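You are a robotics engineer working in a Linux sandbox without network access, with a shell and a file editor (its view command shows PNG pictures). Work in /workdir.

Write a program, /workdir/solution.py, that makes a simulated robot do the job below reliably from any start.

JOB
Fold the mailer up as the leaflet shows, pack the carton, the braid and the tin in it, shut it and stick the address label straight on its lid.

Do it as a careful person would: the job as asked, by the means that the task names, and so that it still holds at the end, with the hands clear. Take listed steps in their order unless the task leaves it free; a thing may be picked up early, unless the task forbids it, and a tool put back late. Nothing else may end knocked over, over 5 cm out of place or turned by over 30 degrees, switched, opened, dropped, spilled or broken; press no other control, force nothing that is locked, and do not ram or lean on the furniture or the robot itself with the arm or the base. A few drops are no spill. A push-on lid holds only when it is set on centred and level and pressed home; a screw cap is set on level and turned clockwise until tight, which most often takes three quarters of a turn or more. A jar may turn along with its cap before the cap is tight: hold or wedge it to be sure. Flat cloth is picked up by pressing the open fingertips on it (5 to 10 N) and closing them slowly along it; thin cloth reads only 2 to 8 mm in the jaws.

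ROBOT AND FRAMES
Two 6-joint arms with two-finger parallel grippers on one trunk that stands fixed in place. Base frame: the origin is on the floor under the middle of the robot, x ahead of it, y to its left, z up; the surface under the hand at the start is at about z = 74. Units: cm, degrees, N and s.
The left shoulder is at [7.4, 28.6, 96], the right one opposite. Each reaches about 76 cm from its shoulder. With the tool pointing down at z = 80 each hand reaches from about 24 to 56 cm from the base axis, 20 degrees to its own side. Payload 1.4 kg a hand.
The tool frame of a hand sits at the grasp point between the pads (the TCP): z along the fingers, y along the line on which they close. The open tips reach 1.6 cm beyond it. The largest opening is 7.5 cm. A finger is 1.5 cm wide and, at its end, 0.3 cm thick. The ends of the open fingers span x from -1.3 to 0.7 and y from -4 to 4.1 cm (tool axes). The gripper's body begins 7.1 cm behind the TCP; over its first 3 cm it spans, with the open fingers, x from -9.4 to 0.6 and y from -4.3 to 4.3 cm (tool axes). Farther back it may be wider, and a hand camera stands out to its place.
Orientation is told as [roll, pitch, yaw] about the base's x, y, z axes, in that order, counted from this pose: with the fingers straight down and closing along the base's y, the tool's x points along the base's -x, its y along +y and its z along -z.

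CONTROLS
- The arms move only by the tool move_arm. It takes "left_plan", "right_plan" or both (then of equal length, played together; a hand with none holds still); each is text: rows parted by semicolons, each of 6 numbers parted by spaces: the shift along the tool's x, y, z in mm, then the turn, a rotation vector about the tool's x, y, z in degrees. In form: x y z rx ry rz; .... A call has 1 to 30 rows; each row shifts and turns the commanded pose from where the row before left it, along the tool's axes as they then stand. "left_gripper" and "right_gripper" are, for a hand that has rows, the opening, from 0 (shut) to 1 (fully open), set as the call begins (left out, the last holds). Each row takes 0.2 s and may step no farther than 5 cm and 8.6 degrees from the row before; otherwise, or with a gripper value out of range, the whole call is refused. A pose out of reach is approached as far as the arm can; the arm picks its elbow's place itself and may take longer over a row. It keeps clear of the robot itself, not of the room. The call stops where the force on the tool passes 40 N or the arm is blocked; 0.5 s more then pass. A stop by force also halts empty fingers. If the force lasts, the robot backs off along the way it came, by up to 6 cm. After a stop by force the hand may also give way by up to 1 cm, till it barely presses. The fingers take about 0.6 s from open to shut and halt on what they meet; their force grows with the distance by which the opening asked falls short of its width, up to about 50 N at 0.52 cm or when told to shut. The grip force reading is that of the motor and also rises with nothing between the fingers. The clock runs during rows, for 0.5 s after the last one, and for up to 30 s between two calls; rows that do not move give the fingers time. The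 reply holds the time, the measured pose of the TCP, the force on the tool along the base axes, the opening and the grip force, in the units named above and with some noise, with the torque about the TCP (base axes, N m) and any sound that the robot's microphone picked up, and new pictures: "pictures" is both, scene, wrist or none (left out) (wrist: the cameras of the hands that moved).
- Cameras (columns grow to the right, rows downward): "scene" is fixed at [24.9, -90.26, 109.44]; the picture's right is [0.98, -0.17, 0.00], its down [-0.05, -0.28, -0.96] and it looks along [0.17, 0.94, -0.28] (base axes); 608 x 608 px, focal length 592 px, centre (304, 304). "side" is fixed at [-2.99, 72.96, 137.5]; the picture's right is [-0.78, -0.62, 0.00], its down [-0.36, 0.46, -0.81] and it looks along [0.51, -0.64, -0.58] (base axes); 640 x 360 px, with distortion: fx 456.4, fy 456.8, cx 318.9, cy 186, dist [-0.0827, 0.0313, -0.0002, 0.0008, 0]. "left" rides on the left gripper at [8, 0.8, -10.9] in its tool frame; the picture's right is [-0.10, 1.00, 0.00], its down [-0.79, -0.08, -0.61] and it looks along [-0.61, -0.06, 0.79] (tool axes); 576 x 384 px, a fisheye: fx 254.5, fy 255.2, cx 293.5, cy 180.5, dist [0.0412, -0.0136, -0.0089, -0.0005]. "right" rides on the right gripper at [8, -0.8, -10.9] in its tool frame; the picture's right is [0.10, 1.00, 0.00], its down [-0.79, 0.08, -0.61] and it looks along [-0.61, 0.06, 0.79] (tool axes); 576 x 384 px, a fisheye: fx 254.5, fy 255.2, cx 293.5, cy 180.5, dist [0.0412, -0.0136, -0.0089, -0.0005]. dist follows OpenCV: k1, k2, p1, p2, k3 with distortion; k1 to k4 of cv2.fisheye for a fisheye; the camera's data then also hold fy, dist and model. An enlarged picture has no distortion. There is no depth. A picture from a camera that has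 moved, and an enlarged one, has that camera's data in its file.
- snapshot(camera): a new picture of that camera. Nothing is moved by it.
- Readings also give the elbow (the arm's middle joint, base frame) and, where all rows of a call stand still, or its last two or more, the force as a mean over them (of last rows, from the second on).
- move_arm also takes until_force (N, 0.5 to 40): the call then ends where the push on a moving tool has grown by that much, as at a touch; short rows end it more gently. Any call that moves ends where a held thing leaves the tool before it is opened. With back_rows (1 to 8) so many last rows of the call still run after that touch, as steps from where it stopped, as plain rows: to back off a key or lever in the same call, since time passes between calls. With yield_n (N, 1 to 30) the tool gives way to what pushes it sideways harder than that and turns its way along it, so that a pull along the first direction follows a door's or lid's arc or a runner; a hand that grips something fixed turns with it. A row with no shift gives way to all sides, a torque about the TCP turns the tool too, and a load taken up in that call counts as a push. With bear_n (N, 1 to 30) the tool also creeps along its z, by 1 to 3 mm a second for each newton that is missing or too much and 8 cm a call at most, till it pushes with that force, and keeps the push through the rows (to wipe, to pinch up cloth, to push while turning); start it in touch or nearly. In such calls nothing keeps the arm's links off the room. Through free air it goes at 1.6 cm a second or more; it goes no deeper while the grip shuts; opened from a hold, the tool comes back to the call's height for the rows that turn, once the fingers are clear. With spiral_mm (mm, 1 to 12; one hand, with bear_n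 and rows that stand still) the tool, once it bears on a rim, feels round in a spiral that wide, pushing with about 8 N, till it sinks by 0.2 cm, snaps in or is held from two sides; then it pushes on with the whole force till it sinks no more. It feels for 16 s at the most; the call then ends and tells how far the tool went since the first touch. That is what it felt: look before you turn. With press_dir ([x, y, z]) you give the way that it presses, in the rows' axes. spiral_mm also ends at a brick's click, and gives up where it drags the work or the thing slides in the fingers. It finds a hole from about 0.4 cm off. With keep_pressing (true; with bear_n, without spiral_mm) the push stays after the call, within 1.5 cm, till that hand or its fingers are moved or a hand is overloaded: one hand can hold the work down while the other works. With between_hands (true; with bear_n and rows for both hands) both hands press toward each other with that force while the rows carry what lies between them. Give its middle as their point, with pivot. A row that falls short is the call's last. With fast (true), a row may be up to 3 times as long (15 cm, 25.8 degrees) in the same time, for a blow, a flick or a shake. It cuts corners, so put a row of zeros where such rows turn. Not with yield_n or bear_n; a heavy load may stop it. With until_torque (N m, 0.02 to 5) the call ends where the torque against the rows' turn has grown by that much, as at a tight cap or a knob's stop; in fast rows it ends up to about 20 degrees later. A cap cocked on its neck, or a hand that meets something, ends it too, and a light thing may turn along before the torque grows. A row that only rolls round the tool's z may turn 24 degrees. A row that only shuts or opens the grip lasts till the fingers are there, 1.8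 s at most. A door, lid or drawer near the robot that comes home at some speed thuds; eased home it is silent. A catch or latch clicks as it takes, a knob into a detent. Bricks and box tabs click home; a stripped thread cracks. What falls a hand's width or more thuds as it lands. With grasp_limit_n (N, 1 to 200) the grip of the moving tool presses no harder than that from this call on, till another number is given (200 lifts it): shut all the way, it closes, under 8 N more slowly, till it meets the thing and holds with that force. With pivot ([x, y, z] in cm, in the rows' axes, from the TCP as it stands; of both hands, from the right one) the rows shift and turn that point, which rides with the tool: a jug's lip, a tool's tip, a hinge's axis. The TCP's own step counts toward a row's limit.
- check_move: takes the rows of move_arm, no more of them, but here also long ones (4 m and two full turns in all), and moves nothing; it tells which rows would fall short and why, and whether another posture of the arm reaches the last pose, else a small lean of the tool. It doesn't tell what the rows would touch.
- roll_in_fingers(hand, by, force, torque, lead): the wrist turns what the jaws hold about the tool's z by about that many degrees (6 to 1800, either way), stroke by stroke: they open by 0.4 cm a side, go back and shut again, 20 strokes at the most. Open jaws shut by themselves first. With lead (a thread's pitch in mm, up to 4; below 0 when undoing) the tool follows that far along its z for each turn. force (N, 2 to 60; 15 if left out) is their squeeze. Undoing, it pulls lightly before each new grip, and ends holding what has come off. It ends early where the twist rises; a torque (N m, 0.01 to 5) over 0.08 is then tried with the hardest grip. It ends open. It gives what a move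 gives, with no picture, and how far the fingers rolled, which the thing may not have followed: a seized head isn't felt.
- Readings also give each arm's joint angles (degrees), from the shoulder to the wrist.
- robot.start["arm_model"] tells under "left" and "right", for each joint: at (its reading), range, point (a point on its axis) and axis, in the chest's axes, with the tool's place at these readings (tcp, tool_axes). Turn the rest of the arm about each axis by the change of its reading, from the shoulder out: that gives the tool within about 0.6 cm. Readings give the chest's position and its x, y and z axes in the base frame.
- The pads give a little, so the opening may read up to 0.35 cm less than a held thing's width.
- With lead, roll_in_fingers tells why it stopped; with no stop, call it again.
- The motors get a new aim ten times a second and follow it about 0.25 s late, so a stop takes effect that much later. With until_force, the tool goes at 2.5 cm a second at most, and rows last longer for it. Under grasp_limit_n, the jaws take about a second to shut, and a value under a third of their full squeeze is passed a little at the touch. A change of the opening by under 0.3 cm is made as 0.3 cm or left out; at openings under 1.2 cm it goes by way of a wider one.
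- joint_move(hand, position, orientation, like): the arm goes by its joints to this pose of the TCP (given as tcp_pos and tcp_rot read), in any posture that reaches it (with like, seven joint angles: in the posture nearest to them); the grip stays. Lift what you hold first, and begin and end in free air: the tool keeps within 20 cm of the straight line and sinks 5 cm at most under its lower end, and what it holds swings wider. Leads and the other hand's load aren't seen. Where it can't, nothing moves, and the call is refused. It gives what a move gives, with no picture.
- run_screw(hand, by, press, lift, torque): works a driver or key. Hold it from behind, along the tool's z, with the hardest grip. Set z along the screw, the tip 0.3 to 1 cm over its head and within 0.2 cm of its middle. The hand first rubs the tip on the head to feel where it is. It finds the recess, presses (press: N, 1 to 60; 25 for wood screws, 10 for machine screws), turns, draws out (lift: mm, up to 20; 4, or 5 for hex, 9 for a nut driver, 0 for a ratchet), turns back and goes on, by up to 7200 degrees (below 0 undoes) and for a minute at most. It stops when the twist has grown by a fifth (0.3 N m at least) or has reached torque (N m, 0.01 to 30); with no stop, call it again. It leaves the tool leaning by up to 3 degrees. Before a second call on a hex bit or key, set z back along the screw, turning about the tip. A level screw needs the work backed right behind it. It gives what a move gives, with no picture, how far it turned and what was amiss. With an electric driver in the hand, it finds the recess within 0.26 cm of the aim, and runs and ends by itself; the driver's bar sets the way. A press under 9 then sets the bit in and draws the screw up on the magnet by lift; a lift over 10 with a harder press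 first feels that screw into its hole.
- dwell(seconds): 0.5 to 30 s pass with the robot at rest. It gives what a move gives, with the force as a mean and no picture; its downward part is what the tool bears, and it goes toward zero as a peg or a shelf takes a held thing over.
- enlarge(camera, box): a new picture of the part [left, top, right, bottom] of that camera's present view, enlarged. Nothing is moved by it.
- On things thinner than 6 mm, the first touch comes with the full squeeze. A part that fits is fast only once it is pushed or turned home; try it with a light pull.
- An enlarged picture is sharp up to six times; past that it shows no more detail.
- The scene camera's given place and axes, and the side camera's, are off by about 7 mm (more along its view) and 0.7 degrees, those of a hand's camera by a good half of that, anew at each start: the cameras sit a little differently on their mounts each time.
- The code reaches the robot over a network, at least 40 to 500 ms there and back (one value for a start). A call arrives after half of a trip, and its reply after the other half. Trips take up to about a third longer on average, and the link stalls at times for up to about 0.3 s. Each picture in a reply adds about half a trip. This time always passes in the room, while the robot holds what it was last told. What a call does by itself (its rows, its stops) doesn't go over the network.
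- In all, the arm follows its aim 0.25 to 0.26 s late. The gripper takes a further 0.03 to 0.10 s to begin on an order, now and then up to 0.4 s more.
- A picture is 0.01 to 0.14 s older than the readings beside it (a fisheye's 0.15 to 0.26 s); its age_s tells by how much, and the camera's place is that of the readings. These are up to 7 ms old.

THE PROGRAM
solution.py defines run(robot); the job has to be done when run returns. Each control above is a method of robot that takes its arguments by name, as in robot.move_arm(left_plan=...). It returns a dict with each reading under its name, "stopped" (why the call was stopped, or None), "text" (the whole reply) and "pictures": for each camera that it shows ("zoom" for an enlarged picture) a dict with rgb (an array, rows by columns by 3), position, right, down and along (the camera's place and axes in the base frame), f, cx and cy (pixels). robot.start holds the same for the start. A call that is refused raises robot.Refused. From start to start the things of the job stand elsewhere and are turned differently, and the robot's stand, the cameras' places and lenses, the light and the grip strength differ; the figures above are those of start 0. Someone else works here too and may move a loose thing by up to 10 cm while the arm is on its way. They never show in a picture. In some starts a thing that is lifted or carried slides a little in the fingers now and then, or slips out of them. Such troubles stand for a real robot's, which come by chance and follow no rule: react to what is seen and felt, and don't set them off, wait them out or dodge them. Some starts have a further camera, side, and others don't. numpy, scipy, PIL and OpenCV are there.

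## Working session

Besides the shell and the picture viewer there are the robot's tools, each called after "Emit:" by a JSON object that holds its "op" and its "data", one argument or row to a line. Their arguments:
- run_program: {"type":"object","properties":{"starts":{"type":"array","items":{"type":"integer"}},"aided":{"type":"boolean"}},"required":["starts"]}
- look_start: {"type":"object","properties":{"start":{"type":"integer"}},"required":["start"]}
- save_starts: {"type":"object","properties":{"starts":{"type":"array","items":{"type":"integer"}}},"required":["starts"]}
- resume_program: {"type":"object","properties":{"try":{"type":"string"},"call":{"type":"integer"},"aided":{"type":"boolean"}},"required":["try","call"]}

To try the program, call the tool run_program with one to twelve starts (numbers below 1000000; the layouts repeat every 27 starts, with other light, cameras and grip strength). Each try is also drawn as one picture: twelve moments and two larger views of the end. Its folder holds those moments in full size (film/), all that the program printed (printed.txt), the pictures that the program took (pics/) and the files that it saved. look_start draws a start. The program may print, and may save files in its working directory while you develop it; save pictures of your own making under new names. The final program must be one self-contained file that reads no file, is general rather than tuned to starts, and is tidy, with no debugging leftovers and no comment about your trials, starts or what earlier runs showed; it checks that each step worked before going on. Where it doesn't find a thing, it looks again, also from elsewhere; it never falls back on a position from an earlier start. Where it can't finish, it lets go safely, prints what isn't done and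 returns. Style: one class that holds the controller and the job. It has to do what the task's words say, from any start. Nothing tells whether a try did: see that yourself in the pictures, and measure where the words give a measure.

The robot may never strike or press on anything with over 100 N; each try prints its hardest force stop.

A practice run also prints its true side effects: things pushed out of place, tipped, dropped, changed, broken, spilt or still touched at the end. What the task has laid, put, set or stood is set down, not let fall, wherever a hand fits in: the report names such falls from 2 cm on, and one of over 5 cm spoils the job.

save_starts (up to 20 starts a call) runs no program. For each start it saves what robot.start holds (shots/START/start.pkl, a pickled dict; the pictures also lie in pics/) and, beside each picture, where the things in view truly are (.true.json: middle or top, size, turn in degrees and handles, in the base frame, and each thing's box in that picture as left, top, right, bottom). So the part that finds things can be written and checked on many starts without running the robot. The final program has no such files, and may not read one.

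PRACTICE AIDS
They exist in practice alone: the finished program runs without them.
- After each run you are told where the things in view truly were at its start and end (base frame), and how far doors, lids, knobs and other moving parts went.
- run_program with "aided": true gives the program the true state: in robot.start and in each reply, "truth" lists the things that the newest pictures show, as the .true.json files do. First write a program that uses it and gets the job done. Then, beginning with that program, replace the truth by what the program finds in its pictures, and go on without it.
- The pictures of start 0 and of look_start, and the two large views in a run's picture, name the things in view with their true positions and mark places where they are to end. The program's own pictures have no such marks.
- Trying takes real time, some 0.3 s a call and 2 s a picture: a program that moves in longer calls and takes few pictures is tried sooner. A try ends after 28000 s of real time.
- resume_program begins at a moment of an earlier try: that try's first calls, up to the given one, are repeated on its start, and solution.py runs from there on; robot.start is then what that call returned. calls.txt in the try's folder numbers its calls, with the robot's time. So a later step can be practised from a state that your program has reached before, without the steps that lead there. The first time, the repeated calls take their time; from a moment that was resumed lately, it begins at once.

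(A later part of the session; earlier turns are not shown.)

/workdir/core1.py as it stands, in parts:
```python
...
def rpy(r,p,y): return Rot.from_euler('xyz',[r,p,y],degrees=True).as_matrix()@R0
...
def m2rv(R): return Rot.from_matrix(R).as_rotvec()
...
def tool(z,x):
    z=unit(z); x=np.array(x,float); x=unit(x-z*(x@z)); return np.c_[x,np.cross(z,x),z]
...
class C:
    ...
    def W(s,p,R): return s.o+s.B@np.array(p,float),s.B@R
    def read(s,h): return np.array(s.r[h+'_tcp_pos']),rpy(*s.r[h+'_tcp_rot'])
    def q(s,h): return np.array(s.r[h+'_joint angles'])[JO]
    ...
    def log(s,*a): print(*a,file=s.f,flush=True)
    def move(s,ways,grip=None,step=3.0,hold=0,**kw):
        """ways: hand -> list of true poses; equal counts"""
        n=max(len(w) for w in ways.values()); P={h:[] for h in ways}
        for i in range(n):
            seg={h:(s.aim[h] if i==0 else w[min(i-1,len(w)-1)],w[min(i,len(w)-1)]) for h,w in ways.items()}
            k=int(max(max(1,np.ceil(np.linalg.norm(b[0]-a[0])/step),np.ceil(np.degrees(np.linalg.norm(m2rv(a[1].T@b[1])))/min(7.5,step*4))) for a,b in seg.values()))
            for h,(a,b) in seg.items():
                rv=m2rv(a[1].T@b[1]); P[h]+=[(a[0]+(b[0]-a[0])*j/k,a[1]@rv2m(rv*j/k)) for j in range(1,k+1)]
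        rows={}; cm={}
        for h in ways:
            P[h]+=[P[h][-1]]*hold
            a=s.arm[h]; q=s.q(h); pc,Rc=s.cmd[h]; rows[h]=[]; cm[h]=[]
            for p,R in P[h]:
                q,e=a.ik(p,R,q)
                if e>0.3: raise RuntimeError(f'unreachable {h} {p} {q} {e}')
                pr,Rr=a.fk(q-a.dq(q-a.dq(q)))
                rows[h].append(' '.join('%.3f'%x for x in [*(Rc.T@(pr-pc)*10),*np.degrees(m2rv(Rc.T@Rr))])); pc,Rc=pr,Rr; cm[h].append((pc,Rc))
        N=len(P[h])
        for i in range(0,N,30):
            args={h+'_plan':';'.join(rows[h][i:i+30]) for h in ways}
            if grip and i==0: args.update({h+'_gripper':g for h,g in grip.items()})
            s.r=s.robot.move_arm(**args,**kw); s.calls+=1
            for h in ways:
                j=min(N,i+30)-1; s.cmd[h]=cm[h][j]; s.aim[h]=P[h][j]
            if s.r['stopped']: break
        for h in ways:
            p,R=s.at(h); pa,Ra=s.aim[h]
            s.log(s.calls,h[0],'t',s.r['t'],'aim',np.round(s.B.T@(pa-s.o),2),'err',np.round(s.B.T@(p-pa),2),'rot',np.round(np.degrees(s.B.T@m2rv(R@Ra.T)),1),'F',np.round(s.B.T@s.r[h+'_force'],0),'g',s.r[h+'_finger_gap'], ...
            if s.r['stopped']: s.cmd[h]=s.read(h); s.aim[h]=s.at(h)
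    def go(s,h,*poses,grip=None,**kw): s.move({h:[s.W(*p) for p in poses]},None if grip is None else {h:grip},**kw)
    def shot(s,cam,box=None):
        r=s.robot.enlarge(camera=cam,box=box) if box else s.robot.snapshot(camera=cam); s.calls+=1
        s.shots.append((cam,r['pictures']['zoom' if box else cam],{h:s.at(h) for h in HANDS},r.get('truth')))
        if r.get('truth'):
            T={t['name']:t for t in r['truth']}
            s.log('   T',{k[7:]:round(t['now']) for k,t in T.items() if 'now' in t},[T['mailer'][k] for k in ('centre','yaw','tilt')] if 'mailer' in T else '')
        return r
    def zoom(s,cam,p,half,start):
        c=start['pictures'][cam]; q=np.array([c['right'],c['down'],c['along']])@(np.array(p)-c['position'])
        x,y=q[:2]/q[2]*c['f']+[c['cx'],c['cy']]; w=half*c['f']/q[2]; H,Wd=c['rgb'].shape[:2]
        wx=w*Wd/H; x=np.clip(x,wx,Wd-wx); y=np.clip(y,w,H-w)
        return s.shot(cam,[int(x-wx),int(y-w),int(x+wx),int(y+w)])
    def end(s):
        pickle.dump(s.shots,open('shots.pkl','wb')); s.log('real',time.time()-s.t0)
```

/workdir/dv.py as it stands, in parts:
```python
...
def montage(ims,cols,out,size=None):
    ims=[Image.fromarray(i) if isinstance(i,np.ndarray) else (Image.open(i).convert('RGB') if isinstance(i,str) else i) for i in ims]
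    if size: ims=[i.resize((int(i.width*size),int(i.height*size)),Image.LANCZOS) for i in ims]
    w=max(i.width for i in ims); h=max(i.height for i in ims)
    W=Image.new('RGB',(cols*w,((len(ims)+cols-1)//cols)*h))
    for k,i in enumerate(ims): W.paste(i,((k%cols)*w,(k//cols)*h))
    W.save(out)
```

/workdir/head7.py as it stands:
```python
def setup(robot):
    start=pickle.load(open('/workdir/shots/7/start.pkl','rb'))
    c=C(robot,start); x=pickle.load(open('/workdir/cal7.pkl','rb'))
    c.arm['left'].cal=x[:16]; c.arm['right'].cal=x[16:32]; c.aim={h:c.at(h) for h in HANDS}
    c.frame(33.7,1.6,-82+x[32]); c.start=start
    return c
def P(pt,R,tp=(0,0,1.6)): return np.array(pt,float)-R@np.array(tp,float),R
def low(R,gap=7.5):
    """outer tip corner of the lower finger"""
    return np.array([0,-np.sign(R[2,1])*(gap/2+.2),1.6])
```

Emit:
{"op": "run_program", "data": {
  "starts": [7],
  "aided": true
}}

```text
start 7: the program ran to its end; ended at 37 s after 32 calls; force stops 0; side effects: parcel is still touched; picture: runs/008_start7/film.png
truly, at the start (base frame, cm): mailer middle [33.7, 1.6, 74.1], turned -82.0 degrees; carton middle [42.6, -32.0, 75.2], turned 92.0 degrees; mailer inside top [34.1, 1.6, 74.3], turned -82.0 degrees; braid middle [34.4, -31.8, 75.2], turned 85.0 degrees; tin middle [26.1, -31.6, 75.2], turned 97.0 degrees; address label middle [36.9, 37.2, 81.5], turned -68.0 degrees; mailer front wall middle [25.0, 0.4, 74.1], turned to -0.0 degrees (shut 90.0, open 0.0); mailer left front ear middle [23.7, 11.6, 74.1], turned to -0.0 degrees (shut 90.0, open 0.0); mailer left outer wall middle [32.0, 14.5, 74.1], turned to -0.0 degrees (shut 90.0, open 0.0); mailer left wall top middle [31.5, 18.4, 74.1], turned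 to 0.0 degrees (shut 90.0, open 0.0); mailer right front ear middle [26.6, -10.7, 74.1], turned to -0.0 degrees (shut 90.0, open 0.0); mailer right wall top middle [36.0, -15.3, 74.1], turned to 0.0 degrees (shut 90.0, open 0.0); mailer right inner wall middle [36.5, -19.1, 74.1], turned to 0.0 degrees (shut 90.0, open 0.0); mailer back wall middle [42.5, 2.7, 74.1], turned to -0.0 degrees (shut 90.0, open 0.0); mailer right outer wall middle [35.4, -11.3, 74.1], turned to -0.0 degrees (shut 90.0, open 0.0); mailer left back ear middle [40.8, 13.9, 74.1], turned to 0.0 degrees (shut 90.0, open 0.0)
truly, at the end (base frame, cm): mailer middle [33.7, 1.6, 74.1], turned -82.0 degrees; carton middle [42.6, -32.0, 75.2], turned 92.0 degrees; mailer inside top [34.1, 1.6, 74.3], turned -82.0 degrees; braid middle [34.4, -31.8, 75.2], turned 85.0 degrees; tin middle [26.1, -31.6, 75.2], turned 97.0 degrees; address label middle [36.9, 37.2, 81.5], turned -68.0 degrees; mailer right inner wall middle [36.5, -19.1, 74.2], turned to 0.0 degrees (shut 90.0, open 0.0); mailer right wall top middle [36.0, -15.3, 74.2], turned to -0.0 degrees (shut 90.0, open 0.0); mailer back wall middle [42.5, 2.7, 74.1], turned to 0.0 degrees (shut 90.0, open 0.0); mailer front wall middle [25.0, 0.4, 74.2], turned to 0.0 degrees (shut 90.0, open 0.0); mailer right outer wall middle [35.4, -11.3, 74.2], turned to 0.0 degrees (shut 90.0, open 0.0); mailer left outer wall middle [32.0, 14.5, 74.1], turned to 0.0 degrees (shut 90.0, open 0.0); mailer right front ear middle [26.6, -10.7, 74.2], turned to 0.0 degrees (shut 90.0, open 0.0); order tray middle [34.4, -31.8, 74.6], turned 89.0 degrees; mailer left back ear middle [40.8, 13.9, 74.1], turned to 0.0 degrees (shut 90.0, open 0.0); mailer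 left front ear middle [23.7, 11.6, 74.2], turned to 0.0 degrees (shut 90.0, open 0.0)
truly, parts that move: mailer front wall turns from 90 (shut) to 0 (open) degrees: -0 at the start, -0 to -0 on the way, 0 at the end; mailer left front ear turns from 90 (shut) to 0 (open) degrees: -0 at the start, -0 to -0 on the way, 0 at the end; mailer left outer wall turns from 90 (shut) to 0 (open) degrees: -0 at the start, -0 to -0 on the way, 0 at the end; mailer left wall top turns from 90 (shut) to 0 (open) degrees: 0 at the start, 0 to 0 on the way, -0 at the end; mailer right front ear turns from 90 (shut) to 0 (open) degrees: -0 at the start, -0 to -0 on the way, 0 at the end; mailer right wall top turns from 90 (shut) to 0 (open) degrees: 0 at the start, 0 to 0 on the way, -0 at the end; mailer right inner wall turns from 90 (shut) to 0 (open) degrees: 0 at the start, 0 to 0 on the way, 0 at the end; mailer back wall turns from 90 (shut) to 0 (open) degrees: -0 at the start, -0 to -0 on the way, 0 at the end
```

```bash
cd /workdir; cat > show.py <<'E'
#!/usr/bin/env python3
"""show.py [run] cols size idx...  : montage of the last run's pictures"""
import sys,glob,os
from dv import *
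a=sys.argv[1:]
run=sorted(glob.glob('runs/*'))[-1]
if a and a[0].startswith('r'): run=glob.glob('runs/%03d_*'%int(a.pop(0)[1:]))[0]
f=[x for x in sorted(glob.glob(run+'/pics/*.png')) if not os.path.basename(x).startswith('000')]
cols=int(a[0]); size=float(a[1]); 
if len(a)>2:
    g=[]
    for s in a[2:]:
        g+= f[slice(*[int(t) if t else None for t in s.split(':')])] if ':' in s else [f[int(s)]]
    f=g
ims=[]
for x in f:
    im=np.array(Image.open(x).convert('RGB')); im=(255*(im/255.)**0.8).astype(np.uint8); k=size*576/max(im.shape[:2]) 
    im=cv2.resize(im,None,fx=k,fy=k,interpolation=cv2.INTER_AREA); cv2.putText(im,os.path.basename(x)[:-4],(3,14),0,.45,(0,255,255)); ims.append(im)
montage(ims,cols,'v/m.png')
E
cat runs/008_start7/log.txt | cut -c1-200; python3 show.py 3 0.9 1 2 -1
```

```text
1 l t 2.1 aim [-1.   0.   7.6] err [-0.24  0.29  0.08] rot [ 0.1  0.3 -0. ] F [-3. -3. -0.] g 7.5  
2 l t 3.7 aim [-1.   0.   2.6] err [0.04 0.28 0.15] rot [ 0.2  0.1 -0. ] F [-1.  0.  2.] g 7.5  
3 l t 5.0 aim [-1.   0.   2.2] err [0.06 0.18 0.1 ] rot [ 0.1  0.2 -0. ] F [-3. -1.  2.] g 7.5  
4 l t 6.4 aim [-1.  0.  2.] err [0.03 0.12 0.01] rot [ 0.1  0.1 -0.1] F [-0.  1.  1.] g 7.5  
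5 l t 7.8 aim [-1.   0.   1.8] err [0.08 0.14 0.09] rot [ 0.1  0.1 -0.1] F [-1.  0.  2.] g 7.5  
6 l t 9.2 aim [-1.   0.   1.6] err [0.08 0.12 0.25] rot [ 0.1  0.  -0. ] F [1. 3. 6.] g 7.49  
7 l t 10.5 aim [-1.   0.   1.4] err [0.09 0.11 0.4 ] rot [ 0.1  0.  -0. ] F [2. 3. 8.] g 7.49  
8 l t 11.9 aim [-1.   0.   1.2] err [0.08 0.1  0.55] rot [ 0.  0. -0.] F [ 1.  3. 12.] g 7.49  
9 l t 13.2 aim [-1.  0.  1.] err [0.04 0.11 0.72] rot [ 0.   0.1 -0. ] F [ 2.  4. 16.] g 7.49  
10 r t 15.2 aim [23.49 -2.5  11.76] err [-0.04 -0.1  -0.01] rot [-0.4 -0.3 -0.2] F [-1. -3.  2.] g 7.5  
11 r t 17.0 aim [23.49 -2.5   4.76] err [ 0.07 -0.06  0.24] rot [-0.2 -0.3 -0.2] F [-1. -0.  1.] g 7.5  
12 r t 18.4 aim [23.49 -2.5   4.26] err [-0.05 -0.02  0.37] rot [-0.3  0.1 -0.2] F [-2. -2.  3.] g 7.49  
13 r t 19.7 aim [23.49 -2.5   4.06] err [-0.19 -0.05  0.48] rot [-0.2  0.4 -0.2] F [1. 1. 5.] g 7.49  
14 r t 21.1 aim [23.49 -2.5   3.86] err [-0.3  -0.07  0.56] rot [-0.2  0.9 -0.4] F [0. 1. 7.] g 7.49  
15 r t 22.5 aim [23.49 -2.5   3.66] err [-0.38 -0.08  0.59] rot [-0.4  1.4 -0.6] F [-1. -0.  8.] g 7.47  
16 r t 23.8 aim [23.49 -2.5   3.46] err [-0.43 -0.09  0.74] rot [-0.4  1.5 -0.7] F [1. 2. 9.] g 7.47  
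17 r t 25.2 aim [23.49 -2.5   3.66] err [-0.43 -0.09  0.58] rot [-0.4  1.5 -0.8] F [1. 2. 5.] g 7.47  
   T {'right inner wall': 0, 'right wall top': 0, 'back wall': 0, 'front wall': 0, 'right outer wall': 0, 'left outer wall': 0, 'left back ear': 0, 'right front ear': 0, 'left front ear': 0} [[33.7, 1
19 r t 26.7 aim [22.99 -2.5   3.66] err [-0.36 -0.18  0.41] rot [-0.2  1.5 -0.6] F [2. 4. 3.] g 7.49  
20 r t 28.2 aim [22.49 -2.5   3.66] err [-0.06 -0.13  0.32] rot [-0.2  0.6 -0.4] F [5. 3. 6.] g 7.49  
21 r t 29.8 aim [21.99 -2.5   3.66] err [ 0.31 -0.17  0.25] rot [-0.2 -0.4 -0.3] F [ 9.  2. 10.] g 7.49  
22 r t 31.2 aim [21.49 -2.5   3.66] err [ 0.68 -0.15  0.19] rot [-0.3 -1.5 -0.3] F [10.  3. 12.] g 7.49  
23 r t 32.7 aim [20.99 -2.5   3.66] err [ 1.04 -0.2   0.11] rot [-0.4 -2.6 -0.3] F [14.  2. 16.] g 7.49  
   T {'right inner wall': 0, 'right wall top': 0, 'back wall': 0, 'front wall': 0, 'right outer wall': 0, 'left outer wall': 0, 'right front ear': 0, 'left back ear': 0, 'left front ear': 0} [[33.7, 1
   T {'right inner wall': 0, 'right wall top': 0, 'back wall': 0, 'front wall': 0, 'right outer wall': 0, 'left outer wall': 0, 'right front ear': 0, 'left back ear': 0, 'left front ear': 0} [[33.7, 1
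26 r t 34.3 aim [20.99 -2.5   4.06] err [ 1.04 -0.17 -0.2 ] rot [-0.4 -2.9 -0.2] F [11.  3.  8.] g 7.5  
   T {'right inner wall': 0, 'right wall top': 0, 'back wall': 0, 'front wall': 0, 'right outer wall': 0, 'left outer wall': 0, 'right front ear': 0, 'left back ear': 0, 'left front ear': 0} [[33.7, 1
28 r t 35.7 aim [20.99 -2.5   4.46] err [ 0.26 -0.09 -0.1 ] rot [-0.1 -0.6  0.1] F [ 1. -1.  0.] g 7.5  
   T {'right inner wall': 0, 'right wall top': 0, 'back wall': 0, 'front wall': 0, 'right outer wall': 0, 'left outer wall': 0, 'right front ear': 0, 'left back ear': 0, 'left front ear': 0} [[33.7, 1
30 r t 37.2 aim [20.99 -2.5   4.96] err [ 0.27 -0.02 -0.14] rot [-0.  -0.6  0.1] F [ 1.  1. -1.] g 7.5  
   T {'right inner wall': 0, 'right wall top': 0, 'back wall': 0, 'front wall': 0, 'right outer wall': 0, 'left outer wall': 0, 'right front ear': 0, 'left back ear': 0, 'left front ear': 0} [[33.7, 1
   T {'right inner wall': 0, 'right wall top': 0, 'back wall': 0, 'front wall': 0, 'right outer wall': 0, 'left outer wall': 0, 'right front ear': 0, 'left back ear': 0, 'left front ear': 0} [[33.7, 1
real 71.2149965763092
```

View /workdir/v/m.png

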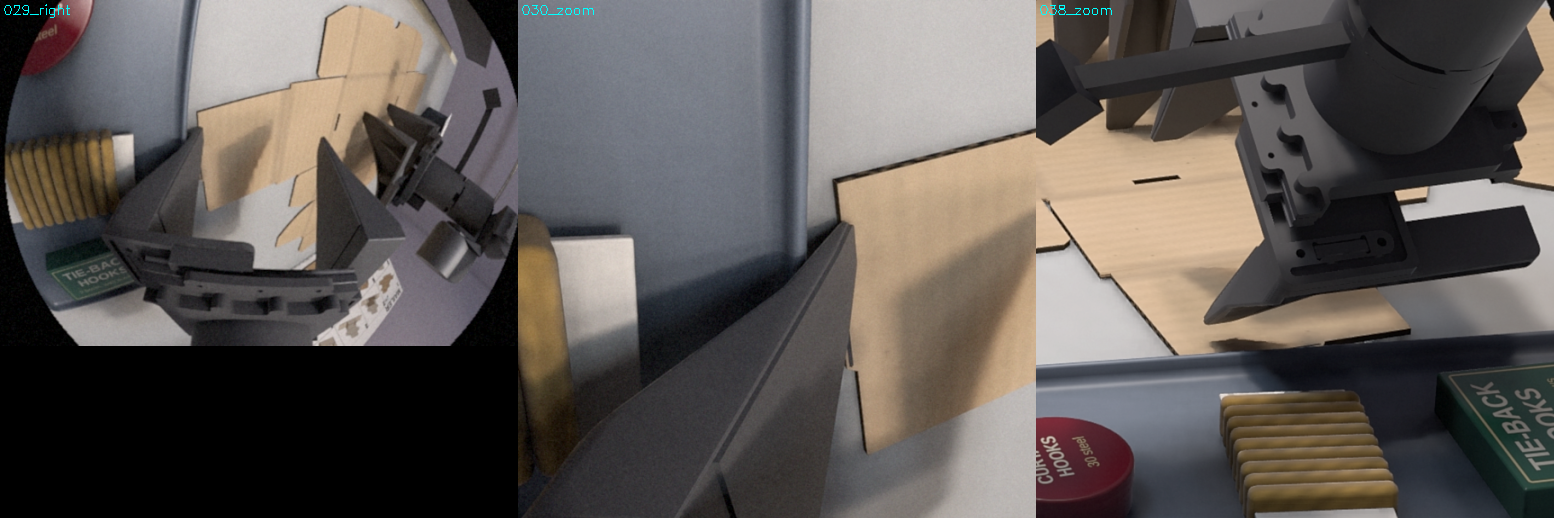

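```bash
cd /workdir; sed -i "s/s.log('   T',{k\[7:\]:round(t\['now'\]) for k,t in T.items() if 'now' in t}/s.log('   T',' '.join(''.join(w[0] for w in k[7:].replace('wing','Wing').split())+'=%.0f'%t['now'] for k,t in sorted(T.items()) if 'now' in t)/" core1.py
cat core1.py head7.py - > solution.py <<'E'
def run(robot):
    c=setup(robot)
    Rd=tool([0,0,-1],[-1,0,0])
    c.go('left',P([-14,0,6],Rd))
    c.go('left',P([-14,0,-.4],Rd))
    for tilt,gap,u in ((40,7.5,6),(15,0,4),(30,0,7)):
        t=np.radians(tilt)
        R=tool([0,np.sin(t),-np.cos(t)],[1,0,0]); tp=low(R,gap)
        c.go('right',P([u,-13.2,6],R,tp),grip=gap/7.5)
        c.go('right',P([u,-13.2,1],R,tp),P([u,-13.2,-.05],R,tp),hold=3)
        for v in (-12.6,-12.1,-11.6):
            c.go('right',P([u,v,-.05],R,tp),hold=2,step=.5)
        c.zoom('scene',c.W([u,-12,.5],R)[0],4,c.start)
        for z in (.4,.8):
            c.go('right',P([u,-11.6,z],R,tp),hold=2,step=.3)
            c.zoom('scene',c.W([u,-12,.5],R)[0],4,c.start)
        c.go('right',P([u,-14,1],R,tp),P([u,-14,6],R,tp))
    c.end()
E
```

```text
(no output)
```

Emit:
{"op": "run_program", "data": {
  "starts": [7],
  "aided": true
}}

```text
start 7: the program ran to its end; ended at 38 s after 35 calls; force stops 0; side effects: parcel left side is still touched; picture: runs/009_start7/film.png
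truly, at the start (base frame, cm): mailer middle [33.7, 1.6, 74.1], turned -82.0 degrees; carton middle [42.6, -32.0, 75.2], turned 92.0 degrees; mailer inside top [34.1, 1.6, 74.3], turned -82.0 degrees; braid middle [34.4, -31.8, 75.2], turned 85.0 degrees; tin middle [26.1, -31.6, 75.2], turned 97.0 degrees; address label middle [36.9, 37.2, 81.5], turned -68.0 degrees; mailer front wall middle [25.0, 0.4, 74.1], turned to -0.0 degrees (shut 90.0, open 0.0); mailer left front ear middle [23.7, 11.6, 74.1], turned to -0.0 degrees (shut 90.0, open 0.0); mailer left outer wall middle [32.0, 14.5, 74.1], turned to -0.0 degrees (shut 90.0, open 0.0); mailer left wall top middle [31.5, 18.4, 74.1], turned to 0.0 degrees (shut 90.0, open 0.0); mailer right front ear middle [26.6, -10.7, 74.1], turned to -0.0 degrees (shut 90.0, open 0.0); mailer right wall top middle [36.0, -15.3, 74.1], turned to 0.0 degrees (shut 90.0, open 0.0); mailer right inner wall middle [36.5, -19.1, 74.1], turned to 0.0 degrees (shut 90.0, open 0.0); mailer back wall middle [42.5, 2.7, 74.1], turned to -0.0 degrees (shut 90.0, open 0.0); mailer right outer wall middle [35.4, -11.3, 74.1], turned to -0.0 degrees (shut 90.0, open 0.0); mailer left back ear middle [40.8, 13.9, 74.1], turned to 0.0 degrees (shut 90.0, open 0.0)
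truly, at the end (base frame, cm): mailer middle [33.7, 1.6, 74.2], turned -82.0 degrees; carton middle [42.6, -32.0, 75.2], turned 92.0 degrees; mailer inside top [34.1, 1.6, 74.3], turned -82.0 degrees; braid middle [34.4, -31.8, 75.2], turned 85.0 degrees; tin middle [26.1, -31.6, 75.2], turned 97.0 degrees; address label middle [36.9, 37.2, 81.5], turned -68.0 degrees; mailer left outer wall middle [32.0, 14.5, 74.1], turned to -0.0 degrees (shut 90.0, open 0.0); mailer left wall top middle [31.5, 18.4, 74.1], turned to 0.4 degrees (shut 90.0, open 0.0); mailer left inner wall middle [31.0, 22.3, 74.2], turned to -0.0 degrees (shut 90.0, open 0.0); mailer left back ear middle [40.8, 13.9, 74.2], turned to 0.0 degrees (shut 90.0, open 0.0); mailer left front ear middle [23.7, 11.6, 74.1], turned to 0.0 degrees (shut 90.0, open 0.0); mailer back wall middle [42.5, 2.7, 74.2], turned to -0.0 degrees (shut 90.0, open 0.0); mailer front wall middle [25.0, 0.4, 74.1], turned to 0.0 degrees (shut 90.0, open 0.0); mailer right front ear middle [26.6, -10.7, 74.2], turned to -0.0 degrees (shut 90.0, open 0.0); mailer left lid wing middle [49.5, 14.6, 74.2], turned to 0.0 degrees (shut 90.0, open 0.0); mailer right outer wall middle [35.4, -11.3, 74.2], turned to -0.0 degrees (shut 90.0, open 0.0)
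truly, parts that move: mailer front wall turns from 90 (shut) to 0 (open) degrees: -0 at the start, -0 to -0 on the way, 0 at the end; mailer left front ear turns from 90 (shut) to 0 (open) degrees: -0 at the start, -0 to -0 on the way, 0 at the end; mailer left outer wall turns from 90 (shut) to 0 (open) degrees: -0 at the start, -0 to -0 on the way, -0 at the end; mailer left wall top turns from 90 (shut) to 0 (open) degrees: 0 at the start, 0 to 0.4 on the way, 0.4 at the end; mailer right front ear turns from 90 (shut) to 0 (open) degrees: -0 at the start, -0 to -0 on the way, -0 at the end; mailer right wall top turns from 90 (shut) to 0 (open) degrees: 0 at the start, 0 to 0 on the way, -0 at the end; mailer right inner wall turns from 90 (shut) to 0 (open) degrees: 0 at the start, 0 to 0 on the way, 0 at the end; mailer back wall turns from 90 (shut) to 0 (open) degrees: -0 at the start, -0 to -0 on the way, -0 at the end
```

```bash
cd /workdir; cat $(ls -d runs/* | tail -1)/log.txt | cut -c1-200; python3 show.py 3 0.7
```

```text
1 l t 3.0 aim [-14.   -0.    7.6] err [-0.18  0.12  0.19] rot [0.1 0.2 0.3] F [-0. -1.  2.] g 7.5  
2 l t 4.2 aim [-14.   -0.    1.2] err [0.08 0.14 0.62] rot [0.2 0.5 0.2] F [-0. -0. 20.] g 7.49  
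3 r t 7.4 aim [  6.   -11.2    9.76] err [1.52 0.41 2.26] rot [ -3.8   4.2 -11.2] F [ 3. -0.  1.] g 7.5  
4 r t 8.1 aim [  6.   -11.2    3.71] err [1.53 0.42 8.31] rot [ -3.8   4.3 -11.2] F [ 3. -1.  0.] g 7.5  
5 r t 9.5 aim [  6.   -10.6    3.71] err [1.66 0.37 8.33] rot [ -3.6   4.  -11.2] F [ 1. -1. -0.] g 7.5  
6 r t 10.7 aim [  6.   -10.1    3.71] err [1.73 0.41 8.34] rot [ -3.4   4.  -11.3] F [ 2. -2.  0.] g 7.5  
7 r t 11.8 aim [ 6.   -9.6   3.71] err [1.99 0.37 8.4 ] rot [ -3.3   3.8 -11.4] F [ 2. -1.  0.] g 7.5  
   T bw=-0 fw=0 lbe=0 lfe=0 liw=-0 low=-0 lwt=0 rfe=-0 row=-0 rwt=-0 [[33.7, 1.6, 74.2], -82.0, 0]
9 r t 13.3 aim [ 6.   -9.6   4.16] err [1.73 0.39 8.27] rot [ -3.1   4.  -11. ] F [-0.  0. -0.] g 7.5  
   T bw=-0 fw=0 lbe=0 lfe=0 liw=-0 low=-0 lwt=0 rfe=-0 row=-0 rwt=-0 [[33.7, 1.6, 74.2], -82.0, 0]
11 r t 14.8 aim [ 6.   -9.6   4.56] err [1.85 0.48 8.25] rot [ -3.1   4.  -11.1] F [ 0. -0. -2.] g 7.5  
   T bw=-0 fw=0 lbe=0 lfe=0 liw=-0 llW=0 low=-0 lwt=0 rfe=-0 row=-0 [[33.7, 1.6, 74.2], -82.0, 0]
13 r t 16.0 aim [  6.   -12.     9.76] err [1.52 0.68 8.37] rot [ -3.5   4.1 -10.7] F [-1. -0. -2.] g 7.5  
14 r t 17.4 aim [  4.   -13.42   7.6 ] err [1.22 1.04 8.85] rot [ -2.9   4.1 -11.4] F [ 3. -3. -1.] g 0.0  
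15 r t 19.2 aim [  4.   -13.42   1.55] err [0.93 0.79 8.95] rot [ -3.    3.9 -11. ] F [-0.  0.  2.] g 0.0  
16 r t 20.6 aim [  4.   -12.82   1.55] err [0.99 0.66 8.84] rot [ -3.    3.9 -11.4] F [ 2. -2.  0.] g 0.0  
17 r t 21.7 aim [  4.   -12.32   1.55] err [1.12 0.61 8.75] rot [ -3.    3.7 -11.4] F [ 2. -2.  2.] g 0.0  
18 r t 22.9 aim [  4.   -11.82   1.55] err [1.25 0.62 8.72] rot [ -3.    3.6 -11.4] F [ 2. -3.  0.] g 0.0  
   T bw=-0 fw=0 lbe=0 lfe=0 liw=-0 llW=0 low=-0 lwt=0 rfe=-0 row=-0 [[33.7, 1.6, 74.2], -82.0, 0]
20 r t 24.3 aim [  4.   -11.82   2.  ] err [1.2  0.81 8.6 ] rot [ -2.9   3.8 -11.4] F [-0.  0. -2.] g 0.0  
   T bw=-0 fw=0 lbe=0 lfe=0 liw=-0 llW=0 low=-0 lwt=0 rfe=-0 row=-0 [[33.7, 1.6, 74.2], -82.0, 0]
22 r t 25.8 aim [  4.   -11.82   2.4 ] err [1.22 0.81 8.67] rot [ -2.9   3.8 -11.4] F [-1.  1. -2.] g 0.0  
   T bw=-0 fw=0 lbe=0 lfe=0 liw=-0 llW=0 low=-0 lwt=0 rfe=-0 row=-0 [[33.7, 1.6, 74.2], -82.0, 0]
24 r t 27.1 aim [  4.   -14.22   7.6 ] err [1.12 1.36 8.57] rot [ -3.1   4.  -11.3] F [-0. -0. -3.] g 0.0  
25 r t 28.1 aim [  7.   -13.83   7.49] err [1.08 0.48 8.44] rot [ -3.8   3.8 -10.9] F [-3.  2.  0.] g 0.0  
26 r t 29.8 aim [  7.   -13.83   1.44] err [0.9  0.04 8.7 ] rot [ -3.6   4.  -10.7] F [0. 0. 2.] g 0.0  
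27 r t 31.2 aim [  7.   -13.23   1.44] err [0.95 0.1  8.52] rot [ -3.5   3.9 -11.1] F [ 2. -2.  1.] g 0.0  
28 r t 32.6 aim [  7.   -12.73   1.44] err [1.09 0.12 8.64] rot [ -3.3   3.8 -11.1] F [ 2. -3.  0.] g 0.0  
29 r t 33.8 aim [  7.   -12.23   1.44] err [1.17 0.11 8.67] rot [ -3.2   3.7 -11.3] F [ 3. -2.  0.] g 0.0  
   T bw=-0 fw=0 lbe=0 lfe=0 liw=-0 llW=0 low=-0 lwt=0 rfe=-0 row=-0 [[33.7, 1.6, 74.2], -82.0, 0]
31 r t 35.2 aim [  7.   -12.23   1.89] err [1.16 0.2  8.53] rot [ -3.1   3.8 -11.2] F [ 2. -1. -0.] g 0.0  
   T bw=-0 fw=0 lbe=0 lfe=0 liw=-0 llW=0 low=-0 lwt=0 rfe=-0 row=-0 [[33.7, 1.6, 74.2], -82.0, 0]
33 r t 36.7 aim [  7.   -12.23   2.29] err [1.17 0.25 8.47] rot [ -3.1   3.8 -11.2] F [-1. -0. -2.] g 0.0  
   T bw=-0 fw=0 lbe=0 lfe=0 liw=-0 llW=0 low=-0 lwt=0 rfe=-0 row=-0 [[33.7, 1.6, 74.2], -82.0, 0]
35 r t 38.0 aim [  7.   -14.63   7.49] err [0.83 0.43 8.45] rot [ -3.6   4.2 -11. ] F [-2. -1. -3.] g 0.0  
real 59.47479200363159
```

View /workdir/v/m.png

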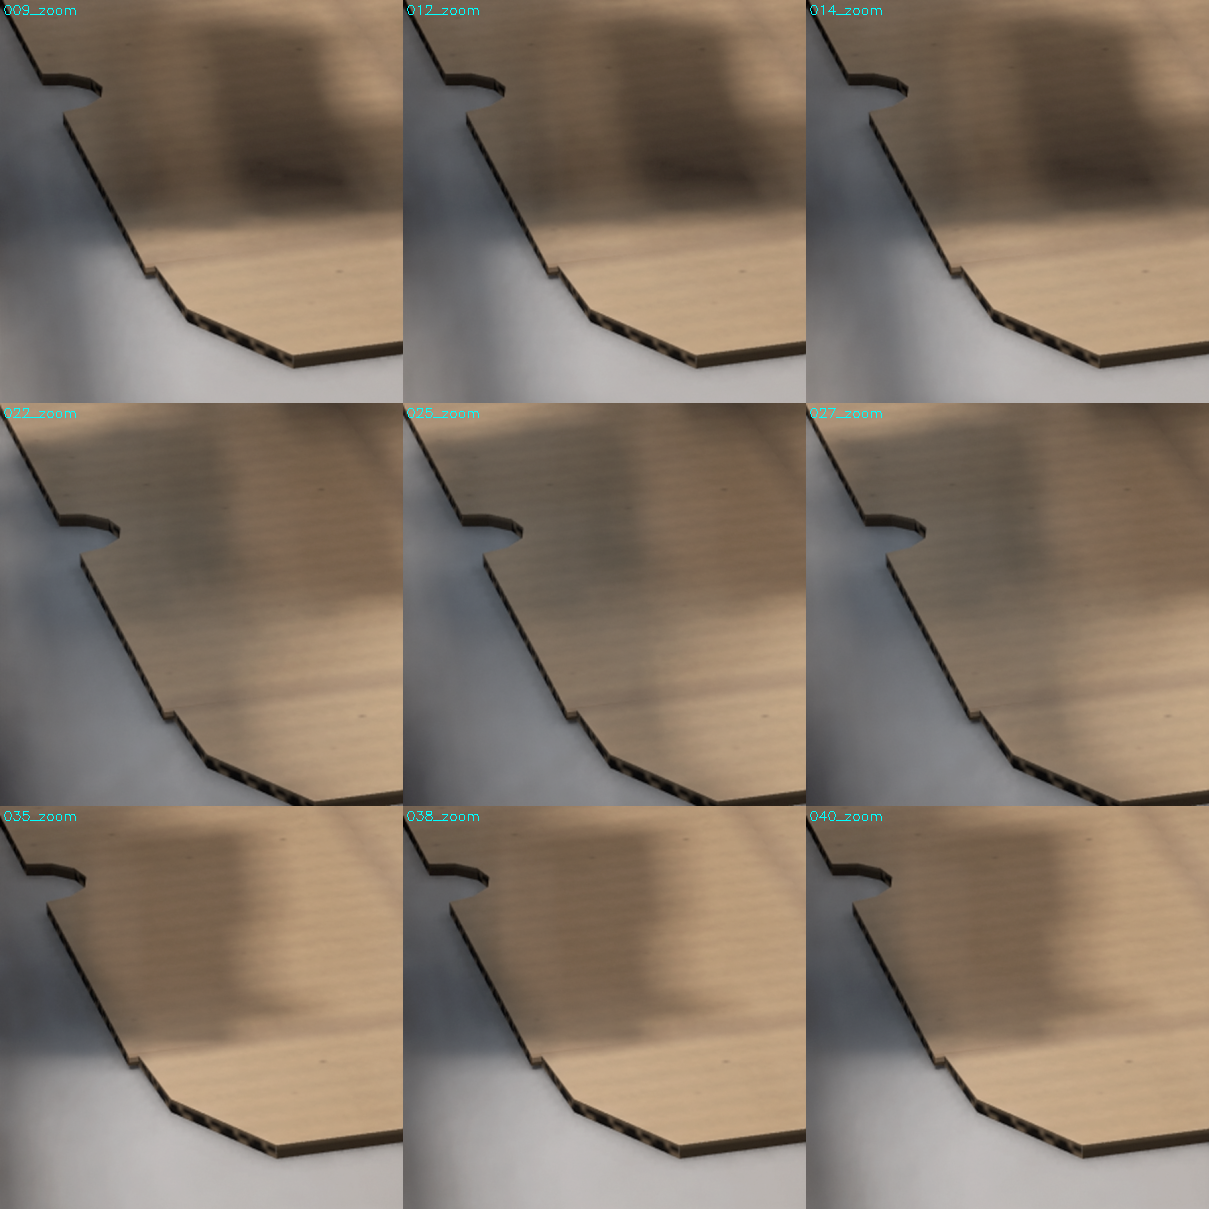

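```bash
cd /workdir; python3 - <<'E'
s=open('core1.py').read()
s=s.replace("[l for l in s.r['text'].split('\\n') if 'sound' in l or 'heard' in l] or '')","s.extra() or '')")
s=s.replace("            if s.r['stopped']: s.cmd[h]","            if s.r['stopped'] or 'short' in s.r['text']: s.cmd[h]")
s=s.replace("            if s.r['stopped']: break","            if s.r['stopped'] or 'short' in s.r['text']: break")
s=s.replace("    def go(s,h,*poses","""    def extra(s): return [l for l in s.r['text'].split('\\n') if not l.startswith(('t:','left_','right_','chest','left joints allow','right joints allow','pictures'))]
    def go(s,h,*poses""")
open('core1.py','w').write(s)
E
cat core1.py head7.py - > solution.py <<'E'
def run(robot):
    c=setup(robot)
    Rd=tool([0,0,-1],[-1,0,0])
    c.go('left',P([-14,0,6],Rd))
    t=np.radians(40); R=tool([0,np.sin(t),-np.cos(t)],[1,0,0]); tp=low(R,7.5)
    c.go('right',P([6,-13.2,6],R,tp)); c.log(c.r.keys()); c.log(c.q('right'))
    c.go('right',P([6,-13.2,1],R,tp))
    c.shot('scene'); c.shot('side')
    c.go('left',P([-30,-5,20],tool([0,0,-1],[0,-1,0])))
    c.go('right',P([10,0,12],tool([0,0,-1],[0,-1,0])))
    for z in (76,80,85,90):
      for yaw in (0,90):
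        for x in range(30,10,-2):
            p0,Ra=c.cmd['right']; R=rpy(0,0,yaw); d=Ra.T@(np.array([x,-8,z])-p0)*10
            t0=time.time(); r=robot.check_move(right_plan=' '.join('%.2f'%v for v in [*d,*np.degrees(m2rv(Ra.T@R))]))
            if 'short' in r['text']: c.log(z,yaw,x,r['text'][:150],time.time()-t0); break
    c.end()
E
```

```text
(no output)
```

Emit:
{"op": "run_program", "data": {
  "starts": [7]
}}

```text
start 7: the program ran to its end; ended at 16 s after 67 calls; force stops 0; side effects: none; picture: runs/010_start7/film.png
truly, at the start (base frame, cm): mailer middle [33.7, 1.6, 74.1], turned -82.0 degrees; carton middle [42.6, -32.0, 75.2], turned 92.0 degrees; mailer inside top [34.1, 1.6, 74.3], turned -82.0 degrees; braid middle [34.4, -31.8, 75.2], turned 85.0 degrees; tin middle [26.1, -31.6, 75.2], turned 97.0 degrees; address label middle [36.9, 37.2, 81.5], turned -68.0 degrees; mailer front wall middle [25.0, 0.4, 74.1], turned to -0.0 degrees (shut 90.0, open 0.0); mailer left front ear middle [23.7, 11.6, 74.1], turned to -0.0 degrees (shut 90.0, open 0.0); mailer left outer wall middle [32.0, 14.5, 74.1], turned to -0.0 degrees (shut 90.0, open 0.0); mailer left wall top middle [31.5, 18.4, 74.1], turned to 0.0 degrees (shut 90.0, open 0.0); mailer right front ear middle [26.6, -10.7, 74.1], turned to -0.0 degrees (shut 90.0, open 0.0); mailer right wall top middle [36.0, -15.3, 74.1], turned to 0.0 degrees (shut 90.0, open 0.0); mailer right inner wall middle [36.5, -19.1, 74.1], turned to 0.0 degrees (shut 90.0, open 0.0); mailer back wall middle [42.5, 2.7, 74.1], turned to -0.0 degrees (shut 90.0, open 0.0); mailer right outer wall middle [35.4, -11.3, 74.1], turned to -0.0 degrees (shut 90.0, open 0.0);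 mailer left back ear middle [40.8, 13.9, 74.1], turned to 0.0 degrees (shut 90.0, open 0.0)
truly, at the end (base frame, cm): mailer middle [33.7, 1.6, 74.1], turned -82.0 degrees; carton middle [42.6, -32.0, 75.2], turned 92.0 degrees; mailer inside top [34.1, 1.6, 74.3], turned -82.0 degrees; braid middle [34.4, -31.8, 75.2], turned 85.0 degrees; tin middle [26.1, -31.6, 75.2], turned 97.0 degrees; address label middle [36.9, 37.2, 81.5], turned -68.0 degrees; mailer right outer wall middle [35.4, -11.3, 74.1], turned to -0.0 degrees (shut 90.0, open 0.0); mailer right wall top middle [36.0, -15.3, 74.1], turned to 0.0 degrees (shut 90.0, open 0.0); mailer right back ear middle [43.8, -8.5, 74.1], turned to 0.0 degrees (shut 90.0, open 0.0); mailer right front ear middle [26.6, -10.7, 74.1], turned to -0.0 degrees (shut 90.0, open 0.0); mailer right inner wall middle [36.5, -19.1, 74.1], turned to 0.0 degrees (shut 90.0, open 0.0); mailer front wall middle [25.0, 0.4, 74.1], turned to -0.0 degrees (shut 90.0, open 0.0); mailer back wall middle [42.5, 2.7, 74.1], turned to -0.0 degrees (shut 90.0, open 0.0); mailer right lid wing middle [52.4, -6.9, 74.1], turned to 0.0 degrees (shut 90.0, open 0.0); mailer left inner wall middle [31.0, 22.3, 74.1], turned to 0.0 degrees (shut 90.0, open 0.0); mailer lid middle [51.0, 3.9, 74.1], turned to -0.0 degrees (shut 90.0, open 0.0)
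truly, parts that move: mailer front wall turns from 90 (shut) to 0 (open) degrees: -0 at the start, -0 to -0 on the way, -0 at the end; mailer left front ear turns from 90 (shut) to 0 (open) degrees: -0 at the start, -0 to -0 on the way, -0 at the end; mailer left outer wall turns from 90 (shut) to 0 (open) degrees: -0 at the start, -0 to -0 on the way, -0 at the end; mailer left wall top turns from 90 (shut) to 0 (open) degrees: 0 at the start, 0 to 0 on the way, 0 at the end; mailer right front ear turns from 90 (shut) to 0 (open) degrees: -0 at the start, -0 to -0 on the way, -0 at the end; mailer right wall top turns from 90 (shut) to 0 (open) degrees: 0 at the start, 0 to 0 on the way, 0 at the end; mailer right inner wall turns from 90 (shut) to 0 (open) degrees: 0 at the start, 0 to 0 on the way, 0 at the end; mailer back wall turns from 90 (shut) to 0 (open) degrees: -0 at the start, -0 to -0 on the way, -0 at the end
```

```bash
cd /workdir; cat $(ls -d runs/* | tail -1)/log.txt | cut -c1-700; python3 show.py 2 1.1
```

```text
1 l t 3.1 aim [-14.   -0.    7.6] err [-0.21  0.11  0.17] rot [0.1 0.1 0. ] F [ 0. -0.  2.] g 7.5  
2 r t 6.3 aim [  6.   -11.2    9.76] err [1.7  0.37 2.21] rot [ -3.9   4.3 -11.5] F [-1.  1.  0.] g 7.5  ["right hand out of reach, approached as far as the arm can: row 13 (row 13: the arm would meet the robot's body; short by 1.3 cm and 5.0 degrees)"]
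dict_keys(['stopped', 'text', 't', 'left_tcp_pos', 'left_tcp_rot', 'left_force', 'left_torque', 'left_finger_gap', 'left_grasp_force', 'left_joint angles', 'left_elbow', 'right_tcp_pos', 'right_tcp_rot', 'right_force', 'right_torque', 'right_finger_gap', 'right_grasp_force', 'right_joint angles', 'right_elbow', 'right hand out of reach, approached as far as the arm can', "right joints allow a turn about the tool's z of", 'chest position', 'chest axes', 'pictures'])
[ 70.9   8.9 132.3  26.1 121.4 -15.9]
3 r t 7.0 aim [  6.   -11.2    4.76] err [1.7  0.35 7.19] rot [ -3.9   4.3 -11.5] F [-0.  1.  1.] g 7.5  ["right hand out of reach, approached as far as the arm can: row 1 (row 1: the arm would meet the robot's body; short by 2.4 cm and 4.0 degrees)"]
6 l t 10.4 aim [-30.   -5.   21.6] err [-0.03  0.02  0.07] rot [-0.3  0.2 -0.4] F [ 1. -0. -3.] g 7.5  
7 r t 13.4 aim [10.  -0.  13.6] err [-0.27  0.11  0.23] rot [ 1.  -0.1  0.4] F [ 2. -4.  0.] g 7.5  
76 0 16 right hand would fall short: row 1 (row 1: the arm would meet the robot's body; short by 1.3 cm and 0.0 degrees; no clear posture reaches the last pos 0.1056210994720459
76 90 22 right hand would fall short: row 1 (row 1: the arm would meet the robot's body; short by 0.9 cm and 5.0 degrees; no clear posture reaches the last pos 0.10571670532226562
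80 0 16 right hand would fall short: row 1 (row 1: the arm would meet the robot's body; short by 1.2 cm and 0.0 degrees; no clear posture reaches the last pos 0.1332552433013916
80 90 22 right hand would fall short: row 1 (row 1: the arm would meet the robot's body; short by 0.7 cm and 4.0 degrees; no clear posture reaches the last pos 0.14530539512634277
85 0 16 right hand would fall short: row 1 (row 1: the arm would meet the robot's body; short by 1.2 cm and 0.0 degrees; no clear posture reaches the last pos 0.10706210136413574
85 90 20 right hand would fall short: row 1 (row 1: the arm would meet the robot's body; short by 0.9 cm and 5.0 degrees; no clear posture reaches the last pos 0.1316819190979004
real 17.950961351394653
```

View /workdir/v/m.png

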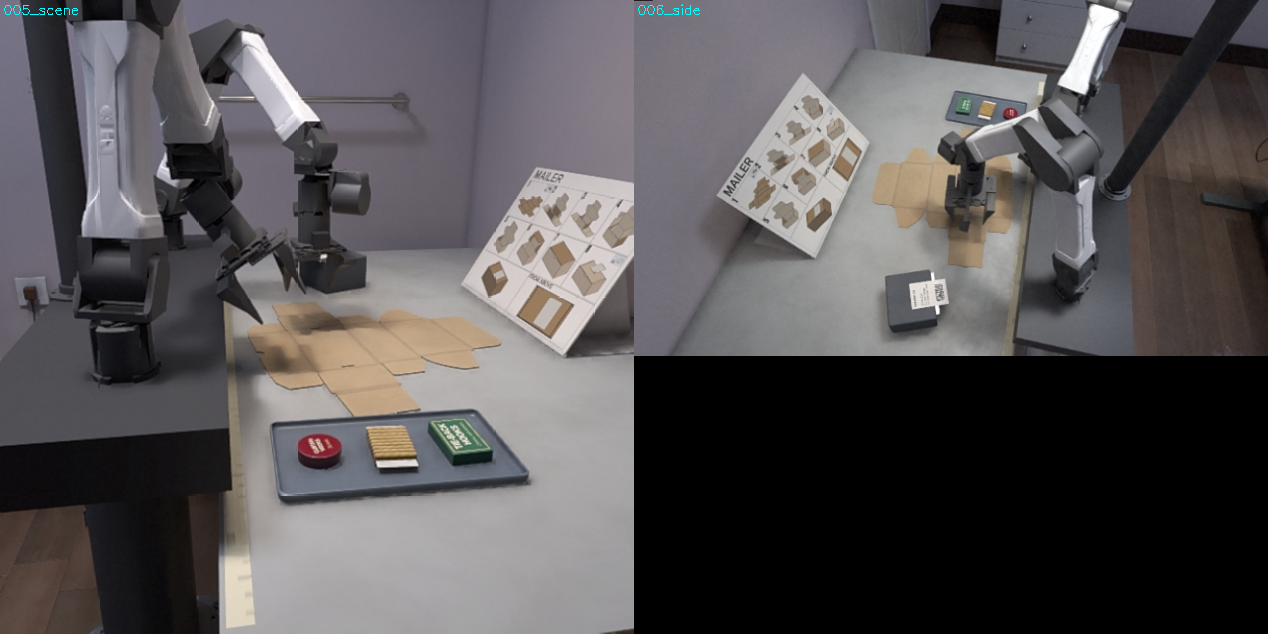

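```bash
cd /workdir
cat core1.py head7.py - > solution.py <<'E'
def run(robot):
    c=setup(robot)
    Rd=tool([0,0,-1],[0,-1,0])
    c.go('left',P([-3,-4,6],Rd))
    c.go('left',P([-3,-4,-.4],Rd))
    for tilt,gap,v in ((15,0,-9),(30,0,-9),(30,7.5,-9),(50,7.5,-9)):
        t=np.radians(tilt)
        R=tool([-np.sin(t),0,-np.cos(t)],[0,-1,0]); tp=low(R,gap)
        if gap and tilt==30: c.go('left',P([-3,-4,3],Rd),P([-7,-4,3],Rd),P([-7,-4,-.4],Rd))
        c.go('right',P([14.6,v,6],R,tp),grip=gap/7.5)
        c.go('right',P([14.6,v,1],R,tp),P([14.6,v,-.1],R,tp),hold=3)
        for u in (13.4,12.8):
            c.go('right',P([u,v,-.1],R,tp),hold=2,step=.5)
        box=[170,110,290,190] if gap else [215,110,335,190]
        c.shot('right',box)
        for z in (.3,.7):
            c.go('right',P([12.8,v,z],R,tp),hold=2,step=.3)
            c.shot('right',box)
        c.go('right',P([15,v,1],R,tp),P([15,v,6],R,tp))
    c.end()
E
```

```text
(no output)
```

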